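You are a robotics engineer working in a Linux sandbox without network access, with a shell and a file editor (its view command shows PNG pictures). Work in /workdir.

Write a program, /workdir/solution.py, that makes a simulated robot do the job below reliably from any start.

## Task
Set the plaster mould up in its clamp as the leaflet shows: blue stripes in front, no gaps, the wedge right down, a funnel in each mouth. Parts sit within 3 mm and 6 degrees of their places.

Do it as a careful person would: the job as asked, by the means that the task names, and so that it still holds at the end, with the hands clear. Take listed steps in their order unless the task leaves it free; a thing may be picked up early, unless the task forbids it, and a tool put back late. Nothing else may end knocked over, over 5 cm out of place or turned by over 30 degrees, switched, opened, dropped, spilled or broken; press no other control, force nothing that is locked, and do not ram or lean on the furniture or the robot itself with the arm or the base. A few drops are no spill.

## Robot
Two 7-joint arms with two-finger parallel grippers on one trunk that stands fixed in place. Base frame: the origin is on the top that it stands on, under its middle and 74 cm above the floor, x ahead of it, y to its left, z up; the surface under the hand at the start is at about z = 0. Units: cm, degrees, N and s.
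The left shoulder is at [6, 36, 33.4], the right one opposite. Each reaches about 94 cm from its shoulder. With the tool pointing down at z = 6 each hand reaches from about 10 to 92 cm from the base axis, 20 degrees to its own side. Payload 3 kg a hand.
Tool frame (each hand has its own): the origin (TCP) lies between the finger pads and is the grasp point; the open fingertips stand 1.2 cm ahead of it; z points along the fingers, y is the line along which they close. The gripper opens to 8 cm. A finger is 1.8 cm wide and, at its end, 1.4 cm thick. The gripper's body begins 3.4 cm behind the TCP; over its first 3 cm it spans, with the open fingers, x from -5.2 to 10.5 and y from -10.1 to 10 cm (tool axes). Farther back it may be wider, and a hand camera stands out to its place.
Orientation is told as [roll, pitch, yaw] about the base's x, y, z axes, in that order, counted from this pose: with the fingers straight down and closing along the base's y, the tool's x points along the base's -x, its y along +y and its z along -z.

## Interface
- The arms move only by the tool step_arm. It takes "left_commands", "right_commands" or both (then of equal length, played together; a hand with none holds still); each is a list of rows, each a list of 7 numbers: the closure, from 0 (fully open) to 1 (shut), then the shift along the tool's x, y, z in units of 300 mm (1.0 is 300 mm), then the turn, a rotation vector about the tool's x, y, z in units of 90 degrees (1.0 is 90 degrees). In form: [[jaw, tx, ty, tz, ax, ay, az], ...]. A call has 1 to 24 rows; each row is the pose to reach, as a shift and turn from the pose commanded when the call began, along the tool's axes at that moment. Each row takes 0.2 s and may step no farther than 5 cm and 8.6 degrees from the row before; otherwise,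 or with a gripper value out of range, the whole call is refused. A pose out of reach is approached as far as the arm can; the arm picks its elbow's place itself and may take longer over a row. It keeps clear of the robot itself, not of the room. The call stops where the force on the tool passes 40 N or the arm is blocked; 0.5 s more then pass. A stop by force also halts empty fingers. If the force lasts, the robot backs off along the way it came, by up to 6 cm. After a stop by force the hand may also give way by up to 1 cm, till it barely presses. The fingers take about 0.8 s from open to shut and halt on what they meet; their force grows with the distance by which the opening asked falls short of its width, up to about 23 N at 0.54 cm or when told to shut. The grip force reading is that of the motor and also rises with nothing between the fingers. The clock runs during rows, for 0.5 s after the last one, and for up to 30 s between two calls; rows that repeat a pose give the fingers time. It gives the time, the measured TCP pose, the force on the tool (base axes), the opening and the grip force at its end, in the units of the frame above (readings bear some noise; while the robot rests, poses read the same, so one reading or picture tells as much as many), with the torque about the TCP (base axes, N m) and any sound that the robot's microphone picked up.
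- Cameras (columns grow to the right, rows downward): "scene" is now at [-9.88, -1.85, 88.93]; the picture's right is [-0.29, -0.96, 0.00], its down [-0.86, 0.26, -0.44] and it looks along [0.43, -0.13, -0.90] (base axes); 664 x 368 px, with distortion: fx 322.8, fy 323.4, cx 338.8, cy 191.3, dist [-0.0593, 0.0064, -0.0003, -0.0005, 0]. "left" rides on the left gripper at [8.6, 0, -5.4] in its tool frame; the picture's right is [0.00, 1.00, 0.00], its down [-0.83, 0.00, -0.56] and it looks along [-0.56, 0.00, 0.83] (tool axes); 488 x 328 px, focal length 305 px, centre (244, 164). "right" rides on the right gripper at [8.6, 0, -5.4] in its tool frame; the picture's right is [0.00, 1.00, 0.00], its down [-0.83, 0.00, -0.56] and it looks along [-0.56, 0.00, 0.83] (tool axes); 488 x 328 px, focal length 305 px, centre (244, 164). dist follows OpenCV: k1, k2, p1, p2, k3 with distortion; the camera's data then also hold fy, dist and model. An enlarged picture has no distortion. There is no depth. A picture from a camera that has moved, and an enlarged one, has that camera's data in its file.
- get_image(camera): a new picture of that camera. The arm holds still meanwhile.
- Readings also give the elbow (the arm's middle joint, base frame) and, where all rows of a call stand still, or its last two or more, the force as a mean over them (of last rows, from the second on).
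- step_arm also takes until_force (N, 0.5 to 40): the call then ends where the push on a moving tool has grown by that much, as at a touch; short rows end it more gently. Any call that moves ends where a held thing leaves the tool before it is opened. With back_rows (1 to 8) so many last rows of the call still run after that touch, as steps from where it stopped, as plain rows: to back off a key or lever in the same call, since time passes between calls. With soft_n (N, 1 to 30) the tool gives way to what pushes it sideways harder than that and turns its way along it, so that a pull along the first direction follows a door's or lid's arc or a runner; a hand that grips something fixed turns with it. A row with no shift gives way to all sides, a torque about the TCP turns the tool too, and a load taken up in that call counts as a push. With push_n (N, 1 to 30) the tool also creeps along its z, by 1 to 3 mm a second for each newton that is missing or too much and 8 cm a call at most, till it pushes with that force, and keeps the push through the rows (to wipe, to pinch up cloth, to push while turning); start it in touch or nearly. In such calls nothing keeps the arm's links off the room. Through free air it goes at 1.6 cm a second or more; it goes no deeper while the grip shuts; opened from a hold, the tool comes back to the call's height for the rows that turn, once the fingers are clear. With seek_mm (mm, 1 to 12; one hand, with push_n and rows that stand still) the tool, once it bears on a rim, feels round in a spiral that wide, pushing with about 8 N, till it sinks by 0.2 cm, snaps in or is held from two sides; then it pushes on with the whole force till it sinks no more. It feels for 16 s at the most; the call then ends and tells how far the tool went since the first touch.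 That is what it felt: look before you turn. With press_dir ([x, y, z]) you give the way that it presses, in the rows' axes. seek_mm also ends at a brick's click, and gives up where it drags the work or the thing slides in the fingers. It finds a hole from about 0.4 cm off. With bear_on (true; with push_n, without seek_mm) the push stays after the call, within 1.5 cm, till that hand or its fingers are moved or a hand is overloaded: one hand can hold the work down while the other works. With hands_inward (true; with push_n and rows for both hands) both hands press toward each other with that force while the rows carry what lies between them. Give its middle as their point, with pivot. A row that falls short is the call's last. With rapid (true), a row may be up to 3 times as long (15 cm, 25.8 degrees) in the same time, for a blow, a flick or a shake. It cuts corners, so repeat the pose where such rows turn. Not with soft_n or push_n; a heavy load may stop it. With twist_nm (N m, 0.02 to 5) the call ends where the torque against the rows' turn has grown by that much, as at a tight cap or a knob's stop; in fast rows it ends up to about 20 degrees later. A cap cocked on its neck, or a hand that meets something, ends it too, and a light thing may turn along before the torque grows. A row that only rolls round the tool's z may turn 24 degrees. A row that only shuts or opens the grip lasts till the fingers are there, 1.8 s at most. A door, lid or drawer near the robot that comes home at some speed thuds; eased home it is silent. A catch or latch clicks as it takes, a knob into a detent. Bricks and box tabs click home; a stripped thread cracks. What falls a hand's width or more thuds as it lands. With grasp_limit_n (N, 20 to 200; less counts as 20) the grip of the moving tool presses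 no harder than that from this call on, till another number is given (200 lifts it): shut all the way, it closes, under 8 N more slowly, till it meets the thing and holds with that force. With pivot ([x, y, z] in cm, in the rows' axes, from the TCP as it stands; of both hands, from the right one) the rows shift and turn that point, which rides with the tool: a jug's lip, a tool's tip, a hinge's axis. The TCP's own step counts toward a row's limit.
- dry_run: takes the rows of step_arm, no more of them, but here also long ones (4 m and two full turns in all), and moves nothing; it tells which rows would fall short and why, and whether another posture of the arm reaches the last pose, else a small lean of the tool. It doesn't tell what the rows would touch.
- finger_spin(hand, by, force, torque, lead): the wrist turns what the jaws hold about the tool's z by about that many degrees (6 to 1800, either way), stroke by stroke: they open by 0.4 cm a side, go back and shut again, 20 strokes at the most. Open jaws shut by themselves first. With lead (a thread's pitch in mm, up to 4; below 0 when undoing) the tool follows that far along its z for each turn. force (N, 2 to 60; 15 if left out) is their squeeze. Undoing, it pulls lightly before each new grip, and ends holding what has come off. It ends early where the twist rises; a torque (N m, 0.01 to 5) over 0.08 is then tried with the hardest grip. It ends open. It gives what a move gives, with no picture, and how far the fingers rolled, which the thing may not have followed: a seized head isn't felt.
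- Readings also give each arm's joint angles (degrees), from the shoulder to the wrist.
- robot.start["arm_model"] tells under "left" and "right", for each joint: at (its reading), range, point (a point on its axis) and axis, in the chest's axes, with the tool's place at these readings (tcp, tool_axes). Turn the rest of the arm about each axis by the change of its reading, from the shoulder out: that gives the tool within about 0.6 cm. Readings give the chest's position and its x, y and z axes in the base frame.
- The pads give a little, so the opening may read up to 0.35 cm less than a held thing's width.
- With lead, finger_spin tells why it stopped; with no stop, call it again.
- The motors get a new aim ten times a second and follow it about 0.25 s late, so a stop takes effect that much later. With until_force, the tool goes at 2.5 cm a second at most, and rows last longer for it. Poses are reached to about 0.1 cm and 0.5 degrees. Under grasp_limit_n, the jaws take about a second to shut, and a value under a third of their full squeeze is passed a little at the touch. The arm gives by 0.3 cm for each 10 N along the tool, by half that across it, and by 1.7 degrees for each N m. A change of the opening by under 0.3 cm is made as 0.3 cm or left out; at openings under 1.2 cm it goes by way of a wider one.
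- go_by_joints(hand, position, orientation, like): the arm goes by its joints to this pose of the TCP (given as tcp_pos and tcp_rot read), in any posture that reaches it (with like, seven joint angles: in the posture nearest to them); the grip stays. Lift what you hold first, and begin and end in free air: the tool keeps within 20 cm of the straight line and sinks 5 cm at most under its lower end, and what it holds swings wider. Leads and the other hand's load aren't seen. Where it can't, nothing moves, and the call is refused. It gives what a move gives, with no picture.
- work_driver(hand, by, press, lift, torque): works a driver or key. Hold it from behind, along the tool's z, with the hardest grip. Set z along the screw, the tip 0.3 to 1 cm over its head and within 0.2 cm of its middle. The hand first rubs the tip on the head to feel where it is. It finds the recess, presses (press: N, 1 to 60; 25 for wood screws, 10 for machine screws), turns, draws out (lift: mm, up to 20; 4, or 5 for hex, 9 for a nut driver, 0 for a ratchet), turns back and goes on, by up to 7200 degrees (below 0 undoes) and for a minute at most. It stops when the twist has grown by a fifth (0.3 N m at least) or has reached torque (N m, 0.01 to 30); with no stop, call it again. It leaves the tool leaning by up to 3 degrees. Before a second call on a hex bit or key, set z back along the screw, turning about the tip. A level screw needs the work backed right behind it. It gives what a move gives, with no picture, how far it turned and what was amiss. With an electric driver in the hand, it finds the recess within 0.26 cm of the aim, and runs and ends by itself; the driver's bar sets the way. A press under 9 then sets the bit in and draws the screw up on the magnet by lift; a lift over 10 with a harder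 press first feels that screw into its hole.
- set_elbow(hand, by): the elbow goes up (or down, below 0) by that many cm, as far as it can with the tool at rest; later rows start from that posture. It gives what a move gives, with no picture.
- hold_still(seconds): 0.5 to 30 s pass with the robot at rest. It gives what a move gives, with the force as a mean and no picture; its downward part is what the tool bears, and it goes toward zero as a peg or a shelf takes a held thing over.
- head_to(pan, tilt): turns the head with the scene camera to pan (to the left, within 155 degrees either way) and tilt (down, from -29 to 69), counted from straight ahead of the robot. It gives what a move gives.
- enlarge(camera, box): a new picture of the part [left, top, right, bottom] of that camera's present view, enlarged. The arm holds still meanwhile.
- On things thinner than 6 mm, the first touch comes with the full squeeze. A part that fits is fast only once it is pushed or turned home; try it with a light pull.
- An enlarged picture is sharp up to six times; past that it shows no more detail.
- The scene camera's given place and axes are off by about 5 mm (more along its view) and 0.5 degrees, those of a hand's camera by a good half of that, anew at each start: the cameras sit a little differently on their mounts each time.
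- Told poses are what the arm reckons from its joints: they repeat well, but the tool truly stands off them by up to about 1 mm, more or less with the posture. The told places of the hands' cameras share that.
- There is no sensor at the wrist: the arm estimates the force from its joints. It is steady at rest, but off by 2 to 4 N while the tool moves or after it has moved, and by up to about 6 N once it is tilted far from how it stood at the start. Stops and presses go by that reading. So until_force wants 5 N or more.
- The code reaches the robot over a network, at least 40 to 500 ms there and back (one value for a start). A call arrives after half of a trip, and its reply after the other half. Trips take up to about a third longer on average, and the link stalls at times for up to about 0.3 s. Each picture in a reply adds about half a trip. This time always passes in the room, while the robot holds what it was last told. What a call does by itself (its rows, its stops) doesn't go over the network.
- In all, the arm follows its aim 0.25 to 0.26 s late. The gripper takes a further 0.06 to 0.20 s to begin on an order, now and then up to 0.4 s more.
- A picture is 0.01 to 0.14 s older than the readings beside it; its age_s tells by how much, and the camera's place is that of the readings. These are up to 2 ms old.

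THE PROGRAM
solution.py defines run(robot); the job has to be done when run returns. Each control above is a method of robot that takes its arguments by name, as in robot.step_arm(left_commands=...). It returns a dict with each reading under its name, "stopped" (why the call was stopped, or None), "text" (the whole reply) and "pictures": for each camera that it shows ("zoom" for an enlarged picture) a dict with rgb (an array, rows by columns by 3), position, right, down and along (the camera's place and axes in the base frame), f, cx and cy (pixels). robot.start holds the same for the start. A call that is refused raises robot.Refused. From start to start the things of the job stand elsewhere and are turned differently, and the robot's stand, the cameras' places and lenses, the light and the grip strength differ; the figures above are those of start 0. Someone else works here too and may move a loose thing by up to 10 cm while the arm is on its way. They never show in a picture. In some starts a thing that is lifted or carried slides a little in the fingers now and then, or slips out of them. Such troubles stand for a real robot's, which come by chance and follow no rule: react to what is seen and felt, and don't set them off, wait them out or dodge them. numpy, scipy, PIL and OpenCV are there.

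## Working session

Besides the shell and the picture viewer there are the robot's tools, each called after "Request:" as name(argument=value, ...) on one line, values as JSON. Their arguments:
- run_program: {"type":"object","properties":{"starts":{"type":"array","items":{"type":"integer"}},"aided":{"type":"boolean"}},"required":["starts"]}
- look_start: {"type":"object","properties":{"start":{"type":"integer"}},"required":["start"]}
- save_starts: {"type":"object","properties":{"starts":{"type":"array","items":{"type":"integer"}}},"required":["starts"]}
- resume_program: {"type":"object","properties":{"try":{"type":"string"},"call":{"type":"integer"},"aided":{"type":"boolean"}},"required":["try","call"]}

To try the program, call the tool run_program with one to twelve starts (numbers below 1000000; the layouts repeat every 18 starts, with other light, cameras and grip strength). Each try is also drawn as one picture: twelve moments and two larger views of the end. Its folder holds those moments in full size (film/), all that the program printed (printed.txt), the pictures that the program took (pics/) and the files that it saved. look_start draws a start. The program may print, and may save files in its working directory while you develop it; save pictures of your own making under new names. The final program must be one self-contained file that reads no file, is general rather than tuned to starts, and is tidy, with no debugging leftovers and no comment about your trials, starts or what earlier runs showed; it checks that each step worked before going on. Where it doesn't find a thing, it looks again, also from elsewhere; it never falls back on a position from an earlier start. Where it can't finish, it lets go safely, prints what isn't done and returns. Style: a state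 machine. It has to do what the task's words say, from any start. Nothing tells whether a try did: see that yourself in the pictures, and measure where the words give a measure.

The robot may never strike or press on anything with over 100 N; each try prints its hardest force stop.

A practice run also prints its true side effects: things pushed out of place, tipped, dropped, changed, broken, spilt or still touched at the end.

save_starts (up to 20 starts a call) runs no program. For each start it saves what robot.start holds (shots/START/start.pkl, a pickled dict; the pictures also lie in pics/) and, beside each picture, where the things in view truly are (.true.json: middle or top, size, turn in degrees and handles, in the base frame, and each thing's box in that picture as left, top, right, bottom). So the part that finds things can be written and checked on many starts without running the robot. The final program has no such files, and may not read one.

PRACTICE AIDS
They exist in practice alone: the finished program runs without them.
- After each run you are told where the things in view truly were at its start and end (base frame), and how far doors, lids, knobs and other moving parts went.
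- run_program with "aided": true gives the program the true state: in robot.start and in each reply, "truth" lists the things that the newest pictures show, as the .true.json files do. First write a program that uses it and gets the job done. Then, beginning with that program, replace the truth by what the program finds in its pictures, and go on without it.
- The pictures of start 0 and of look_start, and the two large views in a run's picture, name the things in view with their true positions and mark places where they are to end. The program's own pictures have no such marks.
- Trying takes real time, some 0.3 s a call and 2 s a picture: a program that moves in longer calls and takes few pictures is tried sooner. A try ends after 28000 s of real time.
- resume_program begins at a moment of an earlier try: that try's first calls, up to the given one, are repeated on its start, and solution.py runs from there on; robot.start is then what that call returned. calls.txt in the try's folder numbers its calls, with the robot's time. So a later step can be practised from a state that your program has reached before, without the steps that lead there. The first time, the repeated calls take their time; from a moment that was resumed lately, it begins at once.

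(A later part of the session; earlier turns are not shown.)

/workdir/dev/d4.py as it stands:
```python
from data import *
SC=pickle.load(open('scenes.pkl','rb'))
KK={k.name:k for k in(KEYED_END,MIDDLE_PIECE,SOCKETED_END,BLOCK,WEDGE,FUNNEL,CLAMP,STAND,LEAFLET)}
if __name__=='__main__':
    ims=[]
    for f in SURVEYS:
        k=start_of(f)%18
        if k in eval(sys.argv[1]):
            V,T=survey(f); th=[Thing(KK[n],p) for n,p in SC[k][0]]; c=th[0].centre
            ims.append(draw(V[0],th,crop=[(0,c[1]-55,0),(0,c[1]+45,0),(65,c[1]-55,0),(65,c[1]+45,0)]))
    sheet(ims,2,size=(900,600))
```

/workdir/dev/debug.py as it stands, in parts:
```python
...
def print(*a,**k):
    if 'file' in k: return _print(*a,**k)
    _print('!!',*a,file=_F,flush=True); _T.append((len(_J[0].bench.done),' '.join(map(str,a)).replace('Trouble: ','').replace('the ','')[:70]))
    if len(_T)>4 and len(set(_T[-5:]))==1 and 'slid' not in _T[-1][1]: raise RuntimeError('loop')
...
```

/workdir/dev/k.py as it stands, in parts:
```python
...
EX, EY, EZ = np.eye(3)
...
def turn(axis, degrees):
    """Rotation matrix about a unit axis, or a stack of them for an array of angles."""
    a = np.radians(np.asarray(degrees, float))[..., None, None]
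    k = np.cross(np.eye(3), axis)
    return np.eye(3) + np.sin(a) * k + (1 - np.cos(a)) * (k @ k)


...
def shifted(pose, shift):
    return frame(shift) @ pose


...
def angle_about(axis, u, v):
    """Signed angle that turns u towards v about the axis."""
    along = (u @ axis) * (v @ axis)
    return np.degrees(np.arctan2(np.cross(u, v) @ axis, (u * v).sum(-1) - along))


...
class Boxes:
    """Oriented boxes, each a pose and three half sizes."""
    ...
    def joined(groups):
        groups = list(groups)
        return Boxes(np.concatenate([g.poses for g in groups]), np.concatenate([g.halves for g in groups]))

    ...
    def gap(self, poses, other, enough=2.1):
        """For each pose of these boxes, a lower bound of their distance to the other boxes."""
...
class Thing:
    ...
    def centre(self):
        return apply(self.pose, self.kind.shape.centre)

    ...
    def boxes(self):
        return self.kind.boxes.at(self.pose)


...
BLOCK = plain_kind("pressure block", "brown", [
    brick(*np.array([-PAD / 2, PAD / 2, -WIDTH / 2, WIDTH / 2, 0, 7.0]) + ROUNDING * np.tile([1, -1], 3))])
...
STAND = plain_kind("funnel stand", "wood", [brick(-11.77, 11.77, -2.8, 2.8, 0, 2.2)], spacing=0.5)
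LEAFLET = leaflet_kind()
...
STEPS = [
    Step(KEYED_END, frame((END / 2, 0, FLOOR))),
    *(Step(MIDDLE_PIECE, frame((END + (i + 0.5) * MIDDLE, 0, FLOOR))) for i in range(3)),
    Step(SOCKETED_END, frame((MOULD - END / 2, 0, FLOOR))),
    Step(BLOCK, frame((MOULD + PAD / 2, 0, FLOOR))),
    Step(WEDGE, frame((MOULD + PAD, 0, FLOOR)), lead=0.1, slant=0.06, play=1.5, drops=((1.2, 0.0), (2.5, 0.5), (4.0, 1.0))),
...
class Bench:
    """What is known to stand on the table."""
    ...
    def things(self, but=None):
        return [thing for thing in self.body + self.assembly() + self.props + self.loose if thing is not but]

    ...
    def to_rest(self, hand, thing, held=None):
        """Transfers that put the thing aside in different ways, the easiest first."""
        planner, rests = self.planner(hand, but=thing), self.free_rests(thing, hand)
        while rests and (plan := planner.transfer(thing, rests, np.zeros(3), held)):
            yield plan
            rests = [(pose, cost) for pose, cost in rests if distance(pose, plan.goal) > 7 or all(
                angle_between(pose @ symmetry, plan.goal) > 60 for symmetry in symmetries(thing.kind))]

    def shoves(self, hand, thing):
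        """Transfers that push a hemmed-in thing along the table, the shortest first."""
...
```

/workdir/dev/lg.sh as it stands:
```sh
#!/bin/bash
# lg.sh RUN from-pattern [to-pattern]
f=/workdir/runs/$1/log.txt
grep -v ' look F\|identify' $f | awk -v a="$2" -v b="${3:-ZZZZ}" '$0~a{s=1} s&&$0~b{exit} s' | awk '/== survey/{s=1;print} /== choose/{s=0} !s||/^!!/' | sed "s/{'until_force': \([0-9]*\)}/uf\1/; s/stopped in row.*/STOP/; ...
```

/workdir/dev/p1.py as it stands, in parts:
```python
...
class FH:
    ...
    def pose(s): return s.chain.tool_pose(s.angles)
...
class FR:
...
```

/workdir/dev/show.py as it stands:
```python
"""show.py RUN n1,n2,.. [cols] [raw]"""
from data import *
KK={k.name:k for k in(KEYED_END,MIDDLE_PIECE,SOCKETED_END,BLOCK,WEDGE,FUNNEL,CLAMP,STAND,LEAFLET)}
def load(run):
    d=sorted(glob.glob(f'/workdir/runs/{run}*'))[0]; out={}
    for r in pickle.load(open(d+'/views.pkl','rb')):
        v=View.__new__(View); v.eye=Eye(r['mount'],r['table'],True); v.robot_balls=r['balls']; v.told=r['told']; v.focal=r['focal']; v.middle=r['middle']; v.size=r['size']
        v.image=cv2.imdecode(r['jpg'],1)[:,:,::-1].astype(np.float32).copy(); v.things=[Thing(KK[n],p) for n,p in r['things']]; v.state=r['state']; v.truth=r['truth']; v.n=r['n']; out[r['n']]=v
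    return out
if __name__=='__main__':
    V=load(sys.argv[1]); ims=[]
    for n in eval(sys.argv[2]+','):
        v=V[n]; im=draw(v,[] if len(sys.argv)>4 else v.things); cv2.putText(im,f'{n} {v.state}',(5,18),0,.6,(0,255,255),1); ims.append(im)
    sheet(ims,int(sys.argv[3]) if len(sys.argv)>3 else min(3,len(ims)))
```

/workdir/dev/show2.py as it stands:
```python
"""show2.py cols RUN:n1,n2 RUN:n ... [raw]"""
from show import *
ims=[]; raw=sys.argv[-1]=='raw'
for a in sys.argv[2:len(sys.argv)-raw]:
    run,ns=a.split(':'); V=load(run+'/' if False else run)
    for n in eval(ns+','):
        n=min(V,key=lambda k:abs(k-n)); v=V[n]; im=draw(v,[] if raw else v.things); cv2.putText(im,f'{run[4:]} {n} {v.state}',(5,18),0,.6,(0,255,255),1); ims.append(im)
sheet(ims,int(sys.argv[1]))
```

```bash
cd /workdir/dev && ./lg.sh 018_start16 'step6' | grep -v 'agreement\|\[0 0 0\]\|step [lr]' | head -64 | cut -c1-130; grep -A12 -m2 'no way to take' ../runs/018_start12/log.txt | head -0; grep -B8 -m1 'no way to take' ../runs/018_start12/log.txt | cut -c1-100;  grep -B6 -m1 'no way to take' ../runs/018_start16/log.txt | cut -c1-100
```

```text
 12s step6 left wedge[ 30.4 -13.03 1.55][ 0. 82.9 -94.2] final=False cost6.7 grasp[0.26 0. 8.4 ] z[0.98 0. 0.17] x[-0.17 0. 0.98]
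== examine #371
 #372 t620 go_b r 1.0 p[41.03,-42.16,58.97] r[-1.7,-4.7,10.0] F[0.3,0.2,0.1] w7.6 
 #373 t622 go_b l 2.0 p[52.59,7.53,37.91] r[-0.3,-5.9,-78.0] F[1.2,1.0,-0.9] w7.6 
 #374 t624 go_b l 1.0 p[25.57,-20.51,11.6] r[-0.1,-13.8,-139.1] F[1.3,-0.1,-1.3] w7.6 
 #377 t628 go_b l 0.0 p[19.96,-18.59,11.53] r[0.0,-13.6,-79.7] F[1.2,0.3,-1.6] w7.6 
 in_place wedge[ 30.44 -13.02 1.48][ 9.5 82.5 -85. ] 29.70 False ERR[-0.04 -0.06 -0.06] dyaw8.9 red we tilt83
 wedge[ 30.44 -13.02 1.48][ 9.5 82.5 -85. ] ERR[-0.04 -0.06 -0.06] dyaw8.9 red we tilt83
== choose #379
 13s step6 left wedge[ 30.44 -13.02 1.48][ 9.5 82.5 -85. ] final=False cost6.6 grasp[0.26 0. 8.4 ] z[0.98 0. 0.17] x[-0.17 0. 0.98
== approach #379
 #380 t640 go_b l 1.0 p[36.75,-0.63,46.79] r[0.0,0.1,12.0] F[1.3,1.1,-1.6] w7.6 
 REFUSED 381 go_by_joints was refused: it found no way there; nothing moved {'hand': 'left','position': [18.0,-24.1,11.3],'orienta
!! Trouble: go_by_joints was refused: it found no way there; nothing moved.
== recover #381
== survey #384
== choose #409
 9s step6 left wedge[ 30.44 -13.02 1.48][ 9.5 82.5 -85. ] final=False cost7.5 grasp[0.26 0. 8.4 ] z[0.94 0. 0.34] x[ 0.34 0. -0.94
== approach #409
 #410 t677 go_b r 1.0 p[40.98,-42.22,58.94] r[-1.8,-4.9,10.0] F[0.6,2.4,-1.1] w8.0 
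 #411 t680 go_b l 6.0 p[50.4,4.36,38.8] r[-6.7,-8.3,-101.8] F[1.4,1.5,-0.5] w8.0 
 #412 t682 go_b l 3.0 p[18.11,-24.08,11.4] r[1.3,-27.5,174.7] F[-1.9,0.0,-0.8] w8.0 
 wedge[ 30.35 -12.93 1.48][ 9.5 82.5 -85. ] ERR[ 0.05 0.03 -0.06] dyaw8.9 red we tilt83
== grip #420
== carry #423
 hold d [ 0.01 0.02 -0.1 ] [ 1.5 -0.5 -0.5] ERR[ 0.03 -0.04 0.06] dyaw-1.1 red we tilt83
 #426 t700 go_b l 2.0 p[18.02,-23.98,18.22] r[1.7,-27.3,174.8] F[-0.3,0.4,-0.5] w4.38 
 #427 t703 go_b l 2.0 p[42.95,25.85,13.79] r[0.1,-26.9,-180.0] F[-0.9,1.3,-1.5] w4.35 
== put_aside #427
 hold d [ 0.01 -0.02 0.04] [-1. -1.9 0.4] ERR[ 0.06 -0.03 0.07] dyaw3.2 red we tilt81
 hold d [ 0.03 0. -0.01] [-0. 0. 0.] ERR[ 0.09 -0.02 -0.02] dyaw3.6 red we tilt83
== examine #436
 #437 t720 go_b l 2.0 p[50.27,30.18,11.66] r[0.3,-13.9,-134.9] F[0.0,0.8,-0.8] w5.95 
 #440 t725 go_b l 1.0 p[43.46,28.4,12.63] r[0.0,-1.7,-45.1] F[0.9,1.7,-1.8] w5.95 
 in_place wedge[-20.28 11.84 1.5 ][ 8.2 82.4 -81.8] 47.46 False ERR[-0.01 -0.1 -0.04] dyaw8.1 red we tilt83
 wedge[-20.28 11.84 1.5 ][ 8.2 82.4 -81.8] ERR[-0.01 -0.1 -0.04] dyaw8.1 red we tilt83
== choose #442
 1s step6 right wedge[-20.28 11.84 1.5 ][ 8.2 82.4 -81.8] final=True cost11.6 grasp[0.27 0. 9.3 ] z[ 0.64 0. -0.77] x[-0.77 0. -0.
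== approach #442
 #443 t730 go_b l 1.0 p[41.07,42.22,58.97] r[1.7,-4.7,-10.3] F[-0.5,1.4,-0.5] w5.95 
 #444 t733 go_b r 2.0 p[61.24,-15.46,42.85] r[-17.6,13.5,81.5] F[-0.4,0.9,0.4] w8.0 
 #445 t735 go_b r 2.0 p[42.05,25.9,18.44] r[1.7,42.5,-179.1] F[-0.1,1.6,3.3] w8.0 
 #446 t736 go_b r 1.0 p[42.09,25.83,11.52] r[1.5,42.5,-179.2] F[0.5,0.8,5.2] w8.0 
 wedge[-20.3 11.8 1.5][ 8.2 82.4 -81.8] ERR[-0.04 -0.08 -0.04] dyaw8.1 red we tilt83
== grip #454
== carry #457
 hold d [ 0. 0. -0.03] [-0. 0. 0.] ERR[-0.02 -0.08 0. ] dyaw8.5 red we tilt83
 #460 t755 go_b r 2.0 p[41.89,26.06,18.51] r[1.7,42.4,-178.7] F[0.2,2.1,0.6] w4.4 
 #461 t757 go_b r 0.0 p[40.03,16.23,15.38] r[35.2,-4.6,-138.4] F[-0.9,1.3,-1.8] w4.4 
 #462 t759 go_b r 2.0 p[40.68,5.36,33.01] r[0.0,-39.9,-90.3] F[-1.8,0.3,-1.6] w4.4 
 #463 t762 go_b r 2.0 p[39.44,-15.3,33.01] r[0.0,-39.8,-90.3] F[-0.5,1.4,-0.7] w4.4 
 #464 t763 go_b r 3.0 p[39.46,-15.35,26.06] r[-0.1,-39.9,-90.0] F[-3.4,-0.8,-0.1] w4.4 
== lower #464
 hold d [-0.04 -0.01 0.08] [ 0. 0. -0.] ERR[ 0.05 -0.06 -0.01] dyaw0.9 red we tilt0
 hold d [ 0. 0. -0.] [ 0. 0. -0.] ERR[-0.03 -0.09 0.06] dyaw0.9 red we tilt0
 hold d [-0.01 0. 0. ] [ 0. -0. -0.] ERR[-0. -0.09 0.02] dyaw0.9 red we tilt0
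 clamp [39.55 5.63 0.04] -90.09
== release #476
== press #478
 #479 t783 go_b r 2.0 p[39.48,-15.48,30.0] r[-0.1,-39.9,-90.1] F[-1.0,1.5,-2.7] w6.0 
 #480 t785 go_b r 2.0 p[34.5,-18.03,18.37] r[3.3,-42.9,-117.1] F[-2.5,1.0,-1.6] w6.0 
 #481 t788 go_b r 1.0 p[39.51,-16.4,28.9] r[-0.2,0.1,-150.2] F[-0.2,0.0,-2.5] w6.0 
 #482 t788 go_b r 3.0 p[39.46,-16.38,21.81] r[-0.1,0.0,-150.1] F[-1.2,1.5,1.9] w6.0 
== verify #487
   funnel[ 12.14 -11.91   0.36][  0.   -0.  179.8]
   funnel[  7.45 -11.95   0.92][-0.   0.  81.3]
   funnel[ 16.92 -12.15   0.92][-0.   0.  85.5]
   funnel[ 12.35 -12.18   0.92][-0.   0.  97.2]
   funnel[  2.95 -11.63   0.92][-0.  -0.  44.1]
   wedge[ 28.74 -11.3    1.57][ -0.   82.9 -48.7]
   pressu[28.06 -5.13  0.97][110.8 -90.  144.4]
== choose #328
!! Trouble: there is no way to take the pressure block.
   funnel[ 11.97 -12.62   0.82][-0.   0.  91.9]
   funnel[ 16.54 -12.15   0.82][-0.  -0.  68.2]
   funnel[  7.56 -12.97   0.82][-0.  -0.  96.3]
   funnel[ -1.28 -15.47   0.51][ -0.  -67.   12.3]
   wedge[22.33  5.17  2.12][  90.     0.  -142.1]
== choose #520
!! Trouble: there is no way to take the wedge.
```

```bash
cd /workdir/dev && ./lg.sh 018_start16 '#473' '#50[0-9]' | cut -c1-130;  python3 show2.py 3 018_start16:474,489,492,510 018_start12:320,325 raw
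```

```text
(no output)
```

View /workdir/v/a.png

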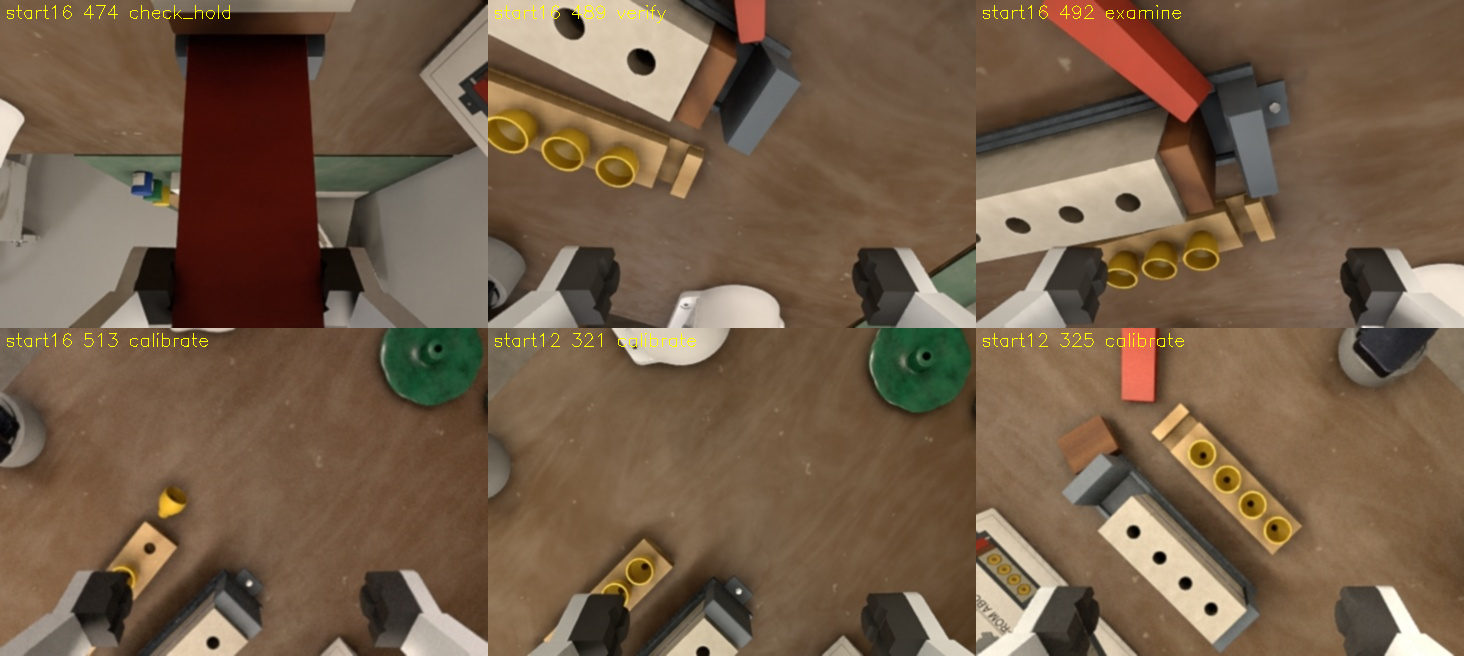

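```bash
cd /workdir/dev && ./lg.sh 018_start16 '#47[0-9]' '#50[0-9]' | cut -c1-130; cat > scene.py <<'E'
from p1 import *
from show import load
def scene(run,n,ndone):
    V=load(run); n=min(V,key=lambda k:abs(k-n)); th=V[n].things; rig=FR(); B=Bench(rig); B.clamp=th[0]; B.surveyed=True; B.done=STEPS[:ndone]
    B.props=[t for t in th if t.kind in(LEAFLET,STAND)]; B.loose=[t for t in th[1+ndone:] if t.kind not in(LEAFLET,STAND)]
    return rig,B,V
E
cat > t5.py <<'E'
from scene import *
rig,B,V=scene('018_start12',440,5)
for t in B.loose: print(t.kind.name,t.centre.round(1),t.pose[2,:3].round(2))
T=[t for t in B.loose if t.kind is BLOCK][0]
for h in rig.hands:
    print(h.side,next(B.to_rest(h,T),None) is not None,[(m.goal[:2,3]-T.pose[:2,3]).round() for m in B.shoves(h,T)])
others=Boxes.joined(o.boxes for o in B.things(but=T)); la=T.pose[:3,np.abs(T.pose[2,:3]).argmin()]; yaws=angle_about(EZ,EX,la)+np.arange(0,360,90)
for way in turn(EZ,yaws)@EX: print(way.round(2),T.kind.boxes.gap(np.array([shifted(T.pose,s*way) for s in range(11)]),others).round(1))
E
python3 t5.py
```

```text
 #471 t769 step r [ 0.02 -0.05 -0.02] uf8 p[39.4,-16.05,23.54] r[0.5,-40.0,-90.5] F[-1.4,-0.4,-1.7] w4.4 
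 #472 t772 step r [ 4.63 -0.02 4.89] uf8 p[39.41,-15.65,16.82] r[-0.1,-40.0,-90.0] F[-2.1,1.0,-0.9] w4.4 
 hold d [-0.01 0. 0. ] [ 0. -0. -0.] ERR[-0. -0.09 0.02] dyaw0.9 red we tilt0
 #475 t774 step r [ 0.01 0.11 -0.01] uf8 p[39.5,-15.59,16.82] r[-0.2,-40.0,-90.0] F[-2.7,0.2,-1.3] w4.4 
 #476 t778 step r [1.85 0.03 2.06] uf8 p[39.53,-15.54,14.08] r[-0.1,-40.0,-90.1] F[-0.9,-0.5,-0.8] w4.4 
 clamp [39.55 5.63 0.04] -90.09
== release #476
 #477 t780 step r [0 0 0] p[39.53,-15.54,14.08] r[-0.1,-40.0,-90.1] F[-0.9,-0.4,0.1] w6.0 
 #478 t781 step r [-5.79 -0.01 -6.89] p[39.51,-15.46,23.08] r[-0.2,-39.9,-90.0] F[-0.8,-0.3,-2.0] w6.0 
== press #478
 #479 t783 go_b r 2.0 p[39.48,-15.48,30.0] r[-0.1,-39.9,-90.1] F[-1.0,1.5,-2.7] w6.0 
 #480 t785 go_b r 2.0 p[34.5,-18.03,18.37] r[3.3,-42.9,-117.1] F[-2.5,1.0,-1.6] w6.0 
 #481 t788 go_b r 1.0 p[39.51,-16.4,28.9] r[-0.2,0.1,-150.2] F[-0.2,0.0,-2.5] w6.0 
 #482 t788 go_b r 3.0 p[39.46,-16.38,21.81] r[-0.1,0.0,-150.1] F[-1.2,1.5,1.9] w6.0 
 #483 t790 step r [0 0 0] p[39.49,-16.4,21.82] r[-0.1,0.0,-150.1] F[-1.0,1.2,2.1] w0.0 
 #484 t793 step r [0.02 0.02 6.48] uf8 p[39.51,-16.37,15.36] r[-0.1,0.0,-150.1] F[1.0,1.7,0.4] w0.0 
 #485 t799 step r [-0.01 0.04 4.02] uf28 p[39.57,-16.41,11.3] r[-0.1,0.0,-150.1] F[2.1,0.6,0.5] w0.0 
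 #486 t801 step r [ -0.04 -0.05 -10.54] p[39.44,-16.41,21.9] r[0.1,0.0,-149.7] F[-1.0,-0.6,-0.9] w0.0 
 #487 t802 step r [0 0 0] p[39.44,-16.4,21.89] r[0.1,0.0,-149.7] F[-1.0,-0.6,-1.0] w8.0 
== verify #487
 in_place wedge[21.05 0.85 2.61][ 2.7 -5.1 0.7] 1.91 False 
 clamp [39.47 5.59 0.08] -90.09
== examine #489
 #490 t806 go_b r 1.0 p[42.88,-17.37,18.4] r[0.0,-1.9,165.0] F[-1.8,1.9,-1.2] w8.0 
 agreement wedge 0.02
!! Trouble: the wedge is not where it was seen.
== recover #492
 #494 t811 step l [0 0 0] p[41.05,42.23,58.97] r[1.7,-4.7,-9.9] F[-1.0,0.5,0.0] w7.95 
 #495 t812 step r [0 0 0] p[42.87,-17.36,18.39] r[0.0,-1.9,165.0] F[-1.7,1.9,-1.1] w8.0 
== survey #495
== choose #520
!! Trouble: there is no way to take the wedge.
== recover #520
 #522 t846 step l [0 0 0] p[41.13,42.13,58.94] r[1.8,-4.6,-10.3] F[0.0,2.5,0.5] w7.95 
 #523 t848 step r [0 0 0] p[31.53,-28.06,34.87] r[0.0,31.9,45.0] F[1.0,1.0,-3.0] w8.0 
== survey #523
== choose #548
!! Trouble: there is no way to take the wedge.
== recover #548
 #550 t876 step l [0 0 0] p[41.03,42.19,58.95] r[1.7,-4.6,-10.0] F[-0.1,0.8,0.1] w7.95 
 #551 t878 step r [0 0 0] p[31.56,-27.97,34.81] r[0.1,32.2,45.0] F[-0.4,1.4,-2.7] w8.0 
== survey #551
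== choose #576
!! Trouble: there is no way to take the wedge.
== recover #576
 #578 t904 step l [0 0 0] p[41.04,42.2,58.92] r[1.8,-4.7,-10.1] F[0.1,2.0,-0.1] w7.95 
 #579 t905 step r [0 0 0] p[31.52,-28.03,34.77] r[0.2,32.2,44.9] F[-1.3,1.0,-1.8] w8.0 
== survey #579
== choose #604
!! Trouble: there is no way to take the wedge.
== recover #604
 #606 t931 step l [0 0 0] p[41.0,42.16,58.95] r[1.8,-4.8,-10.1] F[0.3,1.0,-1.4] w7.95 
 #607 t932 step r [0 0 0] p[31.5,-28.05,34.85] r[0.3,32.1,45.0] F[1.5,1.0,-2.4] w8.0 
== survey #607
== choose #632
!! Trouble: there is no way to take the wedge.
funnel [27.6  3.1  2.9] [-0. -0.  1.]
funnel [27.8  7.6  2.9] [ 0. -0.  1.]
pressure block [ 38.  -18.3   1. ] [ 1. -0.  0.]
funnel [27.4 -6.4  2.9] [-0.  0.  1.]
funnel [27.4 -1.8  2.9] [-0. -0.  1.]
wedge [ 24.4 -21.7   0.8] [-0.99 -0.    0.12]
left False [array([ 4., -1.]), array([-4.,  1.]), array([ 7., -2.]), array([10., -2.])]
right False [array([-4.,  1.])]
[ 0.97 -0.25  0.  ] [-0.4 -0.4 -0.4 -0.4 -0.4 -0.4 -0.4  0.3  1.3  2.1  2.1]
[0.25 0.97 0.  ] [-0.4 -0.8 -1.2 -1.2 -1.2 -1.2 -1.2 -1.2 -1.2 -1.2 -1.2]
[-0.97  0.25  0.  ] [-0.4 -0.4 -0.4 -0.4 -0.4  0.  -0.5 -1.1 -1.6 -1.7 -1.7]
[-0.25 -0.97  0.  ] [-0.4 -0.4  0.6  1.6  2.1  2.1  2.1  2.1  2.1  2.1  2.1]
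```

```bash
cd /workdir && sed -n 474,482p runs/018_start16/calls.txt; cat > solution.py <<'E'
def run(robot):
    robot.hold_still(seconds=1.0)
    r = robot.get_image(camera="right")
    print(robot.start["right_tcp_pos"], [t for t in r["truth"] if "wedge" in t["name"]])
E
```

```text
474 774.2 s step_arm
475 778.4 s step_arm
476 779.5 s step_arm
477 781.3 s step_arm
478 783.2 s go_by_joints
479 785.4 s go_by_joints
480 787.5 s go_by_joints
481 788.5 s go_by_joints
482 790.1 s step_arm
```

Request:
resume_program(try="018_start16", call=477, aided=true)

```text
start 16: the program ran to its end; ended at 778 s after 2 calls; force stops 0; side effects: none; picture: runs/019_start16/film.png
truly, at the start (base frame, cm): keyed mould end middle [48.9, 21.2, 3.9], turned 131.0 degrees; middle mould piece middle [28.3, -40.7, 3.9], turned -132.0 degrees; middle mould piece middle [24.9, 15.3, 3.9], turned 175.0 degrees; middle mould piece middle [48.4, -27.7, 3.9], turned 56.0 degrees; socketed mould end middle [49.5, 10.9, 3.9], turned -20.0 degrees; pressure block middle [18.0, -13.1, 3.5], turned 30.0 degrees; red wedge middle [21.1, -24.3, 0.8], turned 176.0 degrees; slip funnel middle [23.6, 8.8, 1.4], turned 60.0 degrees; slip funnel middle [26.4, -1.8, 2.9], turned -84.0 degrees; slip funnel middle [26.9, -6.4, 2.9], turned -84.0 degrees; slip funnel middle [27.4, -11.0, 2.9], turned -84.0 degrees; leaflet middle [64.2, -8.8, 13.3], turned -90.0 degrees; middle fountain dish middle [48.5, 54.5, 1.3], turned -90.0 degrees; large fountain dish middle [34.5, 49.5, 1.3], turned -90.0 degrees
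truly, at the end (base frame, cm): keyed mould end middle [39.4, 3.9, 5.1], turned -90.0 degrees; middle mould piece middle [39.5, -8.1, 5.1], turned -90.0 degrees; middle mould piece middle [39.5, -3.9, 5.1], turned -90.0 degrees; middle mould piece middle [39.5, 0.3, 5.1], turned -90.0 degrees; socketed mould end middle [39.5, -11.5, 5.1], turned -90.0 degrees; pressure block middle [39.6, -14.0, 4.7], turned 90.0 degrees; red wedge middle [32.8, -15.9, 4.3], turned -98.0 degrees; slip funnel middle [23.6, 8.8, 1.4], turned 60.0 degrees; slip funnel middle [26.4, -1.8, 2.9], turned -84.0 degrees; slip funnel middle [26.9, -6.4, 2.9], turned -84.0 degrees; slip funnel middle [27.4, -11.0, 2.9], turned -84.0 degrees; funnel stand middle [26.9, -6.4, 1.1], turned -84.0 degrees; leaflet middle [64.2, -8.8, 13.3], turned -90.0 degrees
[39.48, -15.56, 23.06] [{'name': 'red wedge', 'centre': [32.8, -15.9, 4.3], 'size': [2.9, 4.4, 10.4], 'yaw': -98.0, 'tilt': 88, 'foot_top_z': [1.9, 6.7]}]
```

```bash
cd /workdir; ls; wc src/*.py; cat src/55_robot.py src/60_planning.py
```

```text
dev
ls_truth.py
pics
runs
shots
solution.py
src
start0
v
  145   610  5285 src/10_geometry.py
   61   384  3430 src/20_kinematics.py
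   85   487  4261 src/30_shapes.py
  110   603  4634 src/35_parts.py
  231  1528 12646 src/40_vision.py
  215  1611 13083 src/45_finding.py
   39   341  2393 src/50_body.py
  112   475  5027 src/55_robot.py
  250  1749 14431 src/60_planning.py
  209  1465 11863 src/65_bench.py
  367  1804 17606 src/70_job.py
 1824 11057 94659 total
# ---------------------------------------------------------------- driving the robot

class Trouble(Exception):
    """Something did not go as planned."""


class Rig:
    """The robot with its latest readings."""

    def __init__(self, robot):
        self.robot, self.readings = robot, dict(robot.start)
        chest = frame_of_axes(self.readings["chest position"], self.readings["chest axes"])
        self.hands = [Hand(self, side, Chain(self.readings["arm_model"][side], chest)) for side in HANDS]
        self.head_eye = Eye()

    def call(self, control, **arguments):
        try:
            reply = getattr(self.robot, control)(**arguments)
        except self.robot.Refused as refusal:
            raise Trouble(f"{control} was refused: {refusal}") from None
        self.readings.update(reply)
        return reply

    def balls(self):
        return np.vstack([part for hand in self.hands
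                          for part in (finger_balls(hand.pose, hand.width), arm_balls(hand.chain, hand.angles))])

    def overview(self, pan):
        """A sharp picture of the table from the head, pasted together from enlargements."""
        self.call("head_to", pan=pan, tilt=62)
        self.call("hold_still", seconds=0.5)
        height, width = self.robot.start["pictures"]["scene"]["rgb"].shape[:2]
        boxes = [(0, 0, 1, 1)] + [(x, y, x + 0.32, y + 0.34) for x in (0.08, 0.34, 0.6) for y in (0.1, 0.38, 0.66)]
        pictures = [self.call("enlarge", camera="scene", box=box.tolist())["pictures"]["zoom"]
                    for box in np.multiply(boxes, (width, height) * 2).astype(int)]
        told = frame_of_axes(pictures[0]["position"], [pictures[0][axis] for axis in ("right", "down", "along")])
        return View(self.head_eye, told, pictures, self.balls())


class Hand:
    def __init__(self, rig, side, chain):
        self.rig, self.side, self.chain = rig, side, chain
        self.eye, self.closure, self.shunned = Eye(), 0.0, []

    @property
    def other(self):
        return next(hand for hand in self.rig.hands if hand is not self)

    def reading(self, name):
        return np.array(self.rig.readings[f"{self.side}_{name}"], float)

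    @property
    def pose(self):
        rotation = Rotation.from_euler("xyz", self.reading("tcp_rot"), degrees=True).as_matrix()
        return frame(self.reading("tcp_pos"), rotation @ TOOL_DOWN)

    @property
    def angles(self):
        return self.reading("joint angles")

    @property
    def width(self):
        return float(self.reading("gripper_width"))

    @property
    def gripping(self):
        return self.closure == 1 and self.width > 0.5

    @property
    def astray(self):
        """How far the tool is from its place at the side."""
        return distance(self.pose, self.chain.tool_pose(ASIDE))

    def shuns(self, pose):
        """Whether the pose is like one that the arm could not get to."""
        return any(distance(pose, other) < 3 and angle_between(pose, other) < 12 for other in self.shunned)

    def rows(self, goal, speed):
        change = inverse(self.pose) @ goal
        shift, spin = change[:3, 3], rotation_vector(change[:3, :3])
        count = int(np.clip(np.ceil(max(np.linalg.norm(shift) / (0.2 * speed), np.linalg.norm(spin) / 5)), 1, 24))
        return {f"{self.side}_commands": [[self.closure, *(share * shift / 30).tolist(), *(share * spin / 90).tolist()]
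                                          for share in np.arange(1, count + 1) / count]}

    def glide(self, goal, speed=8.0, **options):
        """Go straight towards the goal at the speed (cm/s); tells whether nothing stopped the move."""
        return not self.rig.call("step_arm", **self.rows(goal, speed), **options)["stopped"]

    def reach(self, goal, speed=2.5, force=8):
        """Go straight towards the goal until something pushes back; tells whether the tool got there."""
        return self.glide(goal, speed, until_force=force) and distance(self.pose, goal) < 0.5

    def swing(self, angles):
        goal = self.chain.tool_pose(angles)
        orientation = Rotation.from_matrix(goal[:3, :3] @ TOOL_DOWN).as_euler("xyz", degrees=True)
        try:
            reply = self.rig.call("go_by_joints", hand=self.side, position=goal[:3, 3].tolist(),
                                  orientation=orientation.tolist(), like=angles.tolist())
        except Trouble:
            self.shunned.append(goal)
            raise
        if reply["stopped"] or distance(self.pose, goal) > 2:
            raise Trouble(f"the {self.side} arm was stopped on its way: {reply['stopped']}")

    def set_jaws(self, width):
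        self.closure = float(np.clip(1 - width / FULLY_OPEN, 0, 1))
        self.rig.call("step_arm", **{f"{self.side}_commands": [[self.closure, 0, 0, 0, 0, 0, 0]] * 2})

    def look(self):
        self.rig.call("hold_still", seconds=0.5)
        picture = self.rig.call("get_image", camera=self.side)["pictures"][self.side]
        return View(self.eye, self.pose @ HAND_CAMERA, [picture], self.rig.balls())
# ---------------------------------------------------------------- planning

HOVER, SLIDE, SAFE_GAP, TIGHT_GAP, STEEPEST = 9.0, 2.5, 1.5, 0.3, 62
COMFORT = np.array([20, 20, 20, 14, 20, 20, 20])


def awkwardness(poses):
    """Cost of tool poses by how far the fingers lean and their closing line slopes; infinite where it is too far."""
    lean = np.degrees(np.arccos(np.clip(-poses[..., 2, 2], -1, 1)))
    slope = np.degrees(np.arcsin(np.clip(np.abs(poses[..., 2, 1]), 0, 1)))
    return np.where((lean < STEEPEST) & (slope < 25), (lean / 30) ** 2 + (slope / 8) ** 2, np.inf)


@dataclass
class Grasps:
    """Ways to hold a thing: tool poses in its frame, its width there, how far the jaws open for it and how poor each is."""
    poses: np.ndarray
    widths: np.ndarray
    openings: np.ndarray
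    costs: np.ndarray


def grasps_of(kind, *families):
    """Each family is a closing axis, a width, the play of the open jaws and grasp points with their costs.

    It costs more if the hand's camera then sees the thing end-on and cannot tell how it turns in the jaws.
    """
    rows = []
    for axis, width, play, points in families:
        for sign, angle in itertools.product((1, -1), range(0, 360, 5)):
            z = turn(unit(axis), angle) @ unit(np.cross(axis, np.cross(axis, EZ)))
            rotation = np.transpose([np.cross(sign * unit(axis), z), sign * unit(axis), z])
            rows += [(frame(point, rotation), width, min(FULLY_OPEN, width + play), cost) for *point, cost in points]
    poses, widths, openings, costs = map(np.array, zip(*rows))
    across_sight = unit(np.cross(kind.shape.centre - (poses @ HAND_CAMERA)[:, :3, 3], poses[:, :3, 1]))
    end_on = np.maximum(0, 0.5 - np.ptp(across_sight @ kind.shape.corners.T, axis=1) / (2 * kind.shape.radius))
    free = hand_boxes(FULLY_OPEN).gap(poses, kind.boxes) > 0.65
    return Grasps(poses[free], widths[free], openings[free], (costs + 25 * end_on)[free])


def slab_grasps(kind, thickness, height):
    side = max(0.5, thickness / 2 - 1.1)
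    levels = ((height - 2.1, 0.0), (height - 1.5, 0.3), (height - 0.9, 1.0), (height - 0.2, 2.5),
              (height / 2, 0.0), (2.1, 0.0), (1.2, 0.5))
    return grasps_of(kind, (EY, WIDTH, 2.0, [(x, 0, z, cost + abs(x)) for x in (-side, 0, side) for z, cost in levels]),
                     (EX, thickness, 2.0, [(0, y, z, cost + 2) for y in (-1.9, 1.9) for z, cost in levels]))


GRASPS = {
    KEYED_END: slab_grasps(KEYED_END, END, HEIGHT), SOCKETED_END: slab_grasps(SOCKETED_END, END, HEIGHT),
    MIDDLE_PIECE: slab_grasps(MIDDLE_PIECE, MIDDLE, HEIGHT), BLOCK: slab_grasps(BLOCK, PAD, 7.0),
    WEDGE: grasps_of(WEDGE, (EY, 4.4, 1.6, [((1.56 + z / 8) * (0.5 + share), 0, z, abs(z - 8.4) / 3 + 2 * abs(share))
                                            for share in (-0.4, -0.2, 0, 0.2, 0.4) for z in (1.4, 3.0, 4.7, 6.5, 8.4, 9.3, 10.1)]),
                     (EX + WEDGE_SLANT, 2.3, 2.4, [(1.15, y, 5.8, 2 + abs(y)) for y in (-1, 0, 1)])),
    FUNNEL: grasps_of(FUNNEL, *((turn(EZ, yaw) @ EY, 3.5, 1.2, [(0, 0, 3.2, 0.0), (0, 0, 3.7, 0.4), (0, 0, 4.2, 2.0)])
                                for yaw in range(0, 180, 15))),
}


@dataclass
class Transfer:
    """How a hand takes a thing to a goal pose, or with no width pushes it there, and its postures above both."""
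    hand: Hand
    thing: Thing
    grasp: np.ndarray
    width: float
    opening: float
    goal: np.ndarray
    above_thing: np.ndarray
    above_goal: np.ndarray
    cost: float
    final: bool = False


def cheapest(transfers, good_enough=2.5):
    best = None
    for transfer in filter(None, transfers):
        best = transfer if best is None or transfer.cost < best.cost else best
        if best.cost < good_enough:
            break
    return best


class Planner:
    """Finds grasps, postures and ways for one hand among the things as they stand."""

    def __init__(self, hand, other_angles, things, limits):
        self.hand, self.chain, self.estimates = hand, hand.chain, {}
        self.other_arm = arm_balls(hand.other.chain, other_angles) + (0, 0, 0, SAFE_GAP)
        surroundings = [limits, hand_boxes(FULLY_OPEN).at(hand.other.chain.tool_pose(other_angles))]
        self.for_hand = Boxes.joined(surroundings + [thing.boxes.grown(2.5 * (thing.kind is ARM_BASE)) for thing in things])
        self.for_arm = Boxes.joined(surroundings + [
            thing.boxes for thing in things if np.linalg.norm(thing.pose[:2, 3] - self.chain.shoulder[:2]) > 1])

    def hand_gap(self, poses, boxes):
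        to_other_arm = boxes.gap_to_points(apply(inverse(poses), self.other_arm[:, :3])) - self.other_arm[:, 3]
        return np.minimum(boxes.gap(poses, self.for_hand), to_other_arm.min(-1))

    def arm_gap(self, angles):
        balls = arm_balls(self.chain, angles)
        to_other_arm = np.linalg.norm(balls[..., None, :3] - self.other_arm[:, :3], axis=-1) - self.other_arm[:, 3]
        return (np.minimum(self.for_arm.gap_to_points(balls[..., :3]), to_other_arm.min(-1)) - balls[..., 3]).min(-1)

    def crowding(self, poses, openings, shifts):
        """Cost of tool poses by the room that the hand has there and at the shifts from there; infinite with too little."""
        gaps = np.zeros(len(poses))
        for opening in np.unique(openings):
            chosen = openings == opening
            gaps[chosen] = np.min([self.hand_gap(shifted(poses[chosen], shift), hand_boxes(opening)) for shift in shifts], 0)
        return np.where(gaps > TIGHT_GAP, 2 * np.maximum(0, SAFE_GAP - gaps) ** 2, np.inf)

    def strain(self, angles):
        """How awkward postures are: twisted out of the arm's plane, or near the ends of the joints."""
        near_end = np.maximum(0, COMFORT - self.chain.slack(angles)) / 8
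        return (angles[..., 2] / 60) ** 2 + (angles[..., 4] / 70) ** 2 + (near_end ** 2).sum(-1)

    def follow(self, angles, goal):
        """The posture in which the arm would end if its tool went straight to the goal, or None."""
        start = self.chain.tool_pose(angles)
        count = int(np.ceil(distance(start, goal) / 5 - 0.01))
        for pose in blend(start, goal, np.arange(1, count + 1) / count) if count else ():
            options = self.chain.postures(pose)
            if not len(options):
                return None
            nearest = options[np.argmin(np.linalg.norm(options - angles, axis=1) + 3 * self.strain(options))]
            if np.abs(nearest - angles).max() > 25 or self.chain.slack(nearest).min() < 3 or self.arm_gap(nearest) < 0:
                return None
            angles = nearest
        return angles

    def above(self, pose, height=HOVER):
        """The cost and the posture of the easiest way to be above the pose and go straight down to it."""
        if self.hand.shuns(pose) or self.hand.shuns(raised(pose, height)):
            return np.inf, None
        options = self.chain.postures(pose)
        options = options[self.chain.slack(options).min(1) > 3]
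        gaps = self.arm_gap(options) if len(options) else np.zeros(0)
        options, gaps = options[gaps > 0.5], gaps[gaps > 0.5]
        costs = self.strain(options) + np.abs(options - self.hand.angles).max(1, initial=0) / 150 + np.maximum(0, 4 - gaps) / 2
        for i in np.argsort(costs)[:12:4]:
            upper = self.follow(options[i], raised(pose, height))
            if upper is not None:
                return (costs[i] + self.strain(upper)) / 2 + np.maximum(0, 4 - self.arm_gap(upper)), upper
        return np.inf, None

    def estimate(self, pose):
        """The cost of being above the pose, taken from a pose next to it where that is known."""
        key = (*np.rint(pose[:3, 3] / 3), *np.rint(pose[:3, 1:3].ravel() * 8))
        if key not in self.estimates:
            self.estimates[key] = self.above(pose)[0]
        return self.estimates[key]

    def transfer(self, thing, goals, lead, held=None):
        """The best way to take the thing to one of the goals (pose, cost), coming down a lead beside it, or None."""
        grasps, upward = held or GRASPS[thing.kind], np.array([0, 2, 5, HOVER])[:, None] * EZ
        picks = thing.pose @ grasps.poses
        pick_costs = np.zeros(len(picks)) if held else grasps.costs + awkwardness(picks)
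        usable = np.flatnonzero(np.isfinite(pick_costs))
        if not held:
            pick_costs[usable] += self.crowding(picks[usable], grasps.openings[usable], upward)
        goals = [(pose @ symmetry, cost) for pose, cost in goals for symmetry in symmetries(thing.kind)]
        poses, goal_costs = map(np.array, zip(*goals))
        leaning = frame(rotation=poses[:, None, :3, :3] @ grasps.poses[usable, :3, :3])
        totals = goal_costs[:, None] + pick_costs[usable] + awkwardness(leaning)
        order = np.argsort(totals, axis=None)[:min(4000, np.isfinite(totals).sum())]
        goal_of, grasp_of, totals = order // len(usable), usable[order % len(usable)], totals.ravel()[order]
        places = poses[goal_of] @ grasps.poses[grasp_of]
        totals += self.crowding(places, grasps.openings[grasp_of], [0 * lead, *(upward + lead)])
        totals += self.crowding(places, grasps.widths[grasp_of], [0 * lead, lead]) / 2
        best, bound = None, np.inf
        for n in np.argsort(totals)[:np.isfinite(totals).sum()]:
            i, place = grasp_of[n], shifted(places[n], lead)
            rough = totals[n] + (0 if held or totals[n] >= bound else self.estimate(picks[i]))
            if rough < bound and rough + self.estimate(place) < bound:
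                (pick_cost, start), (place_cost, end) = (0, None) if held else self.above(picks[i]), self.above(place, HOVER + SLIDE)
                if totals[n] + pick_cost + place_cost < bound:
                    bound = totals[n] + pick_cost + place_cost
                    best = Transfer(self.hand, thing, grasps.poses[i], grasps.widths[i], grasps.openings[i],
                                    poses[goal_of[n]], start, end, bound)
        return best

    def path(self, start, end):
        return start + np.linspace(0, 1, 3 + int(np.abs(end - start).max() / 2.5))[:, None] * (end - start)

    def route(self, goal, boxes):
        """Postures through which the arm swings to the goal without touching anything, or None."""
        def stations(angles, other):
            pose, towards = self.chain.tool_pose(np.array([angles, other]))
            higher = [self.follow(angles, raised(pose, height)) for height in (7, 16)]
            ways = [[]] + [[posture] for posture in higher]
            if higher[0] is not None:
                across = (towards - pose)[:3, 3] * (1, 1, 0)
                ways += [[higher[0], self.follow(higher[0], shifted(pose, 7 * EZ + share * across))] for share in (0.5, 1)]
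            bearing = np.sign(self.chain.axes[0, 2]) * angle_about(EZ, EX, pose[:3, 3] - self.chain.shoulder)
            aloft = np.array([np.clip(bearing, -90, 50), -15, 0, 115, 0, 80, angles[6]])
            return [way for way in ways + [[higher[0], aloft], [aloft]]
                    if not any(stop is None or self.hand.shuns(self.chain.tool_pose(stop)) for stop in way)]

        def length(stops):
            highest = self.chain.tool_pose(np.array(stops))[:, 2, 3].max()
            return sum(np.abs(b - a).max() + 15 for a, b in zip(stops, stops[1:])) + 5 * highest

        start = self.hand.angles
        ends = np.array([start, goal])
        hand_margin = min(SAFE_GAP, self.hand_gap(self.chain.tool_pose(ends), boxes).min() - 0.2)
        arm_margin = min(SAFE_GAP, self.arm_gap(ends).min() - 0.2)

        def free(a, b):
            path = self.path(a, b)
            return self.arm_gap(path).min() > arm_margin and self.hand_gap(self.chain.tool_pose(path), boxes).min() > hand_margin

        if free(start, goal):
            return self.legs(start, goal)
        detours = itertools.product(stations(start, goal), stations(goal, start))
        for stops in sorted(([start, *up, *down[::-1], goal] for up, down in detours), key=length):
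            if all(free(a, b) for a, b in zip(stops, stops[1:])):
                return [leg for a, b in zip(stops, stops[1:]) for leg in self.legs(a, b)]
        return None

    def legs(self, start, end):
        """A swing cut into parts on which the tool keeps near the straight line, as the robot asks."""
        points = self.chain.tool_pose(self.path(start, end))[:, :3, 3]
        line = np.linspace(points[0], points[-1], len(points))
        if np.linalg.norm(points - line, axis=1).max() < 12 and points[:, 2].min() > line[:, 2].min() - 3:
            return [end]
        return self.legs(start, (start + end) / 2) + self.legs((start + end) / 2, end)

    def stances(self, poses, costs, height):
        """Of the tool poses, those that the hand can come down to from the height, each with its posture there, the best first."""
        ways = [(cost + strain, pose, posture) for pose, cost in zip(poses, costs) if np.isfinite(cost)
                for strain, posture in [self.above(pose, height)] if posture is not None]
        return [way[1:] for way in sorted(ways, key=lambda way: way[0])]

    def viewpoints(self, target, sights):
        """Postures that aim the hand's camera at the target from the sights (bearing, elevation, range, cost), the best first."""
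        bearing, elevation, reach, costs = np.transpose(sights)
        level = turn(EZ, bearing) @ EX
        along = -(np.cos(np.radians(elevation))[:, None] * level + np.sin(np.radians(elevation))[:, None] * EZ)
        right = np.cross(level, EZ)
        cameras = frame(target - reach[:, None] * along, np.stack([right, np.cross(along, right), along], -1))
        poses = cameras @ inverse(HAND_CAMERA)
        free = self.hand_gap(poses, hand_boxes(FULLY_OPEN)) > SAFE_GAP + 0.5
        return [posture for _, posture in self.stances(poses, np.where(free, costs, np.inf), 0)]

    def pushes(self, point, yaws, stroke=np.zeros(3)):
        """Poses and postures that put the shut fingertips at the point, with room for a stroke, the best first."""
        rotations = [turn(EZ, yaw) @ turn(EY, lean) @ TOOL_DOWN for yaw in yaws for lean in (0, -18, 18, -35, 35)]
        poses = frame(point, rotations) @ frame(-FINGERTIP * EZ)
        shifts = [share * stroke + height * EZ for share in (0, 0.5, 1) for height in (0, 2, 5, HOVER)]
        return self.stances(poses, 3 * awkwardness(poses) + self.crowding(poses, np.zeros(len(poses)), shifts), HOVER)
```

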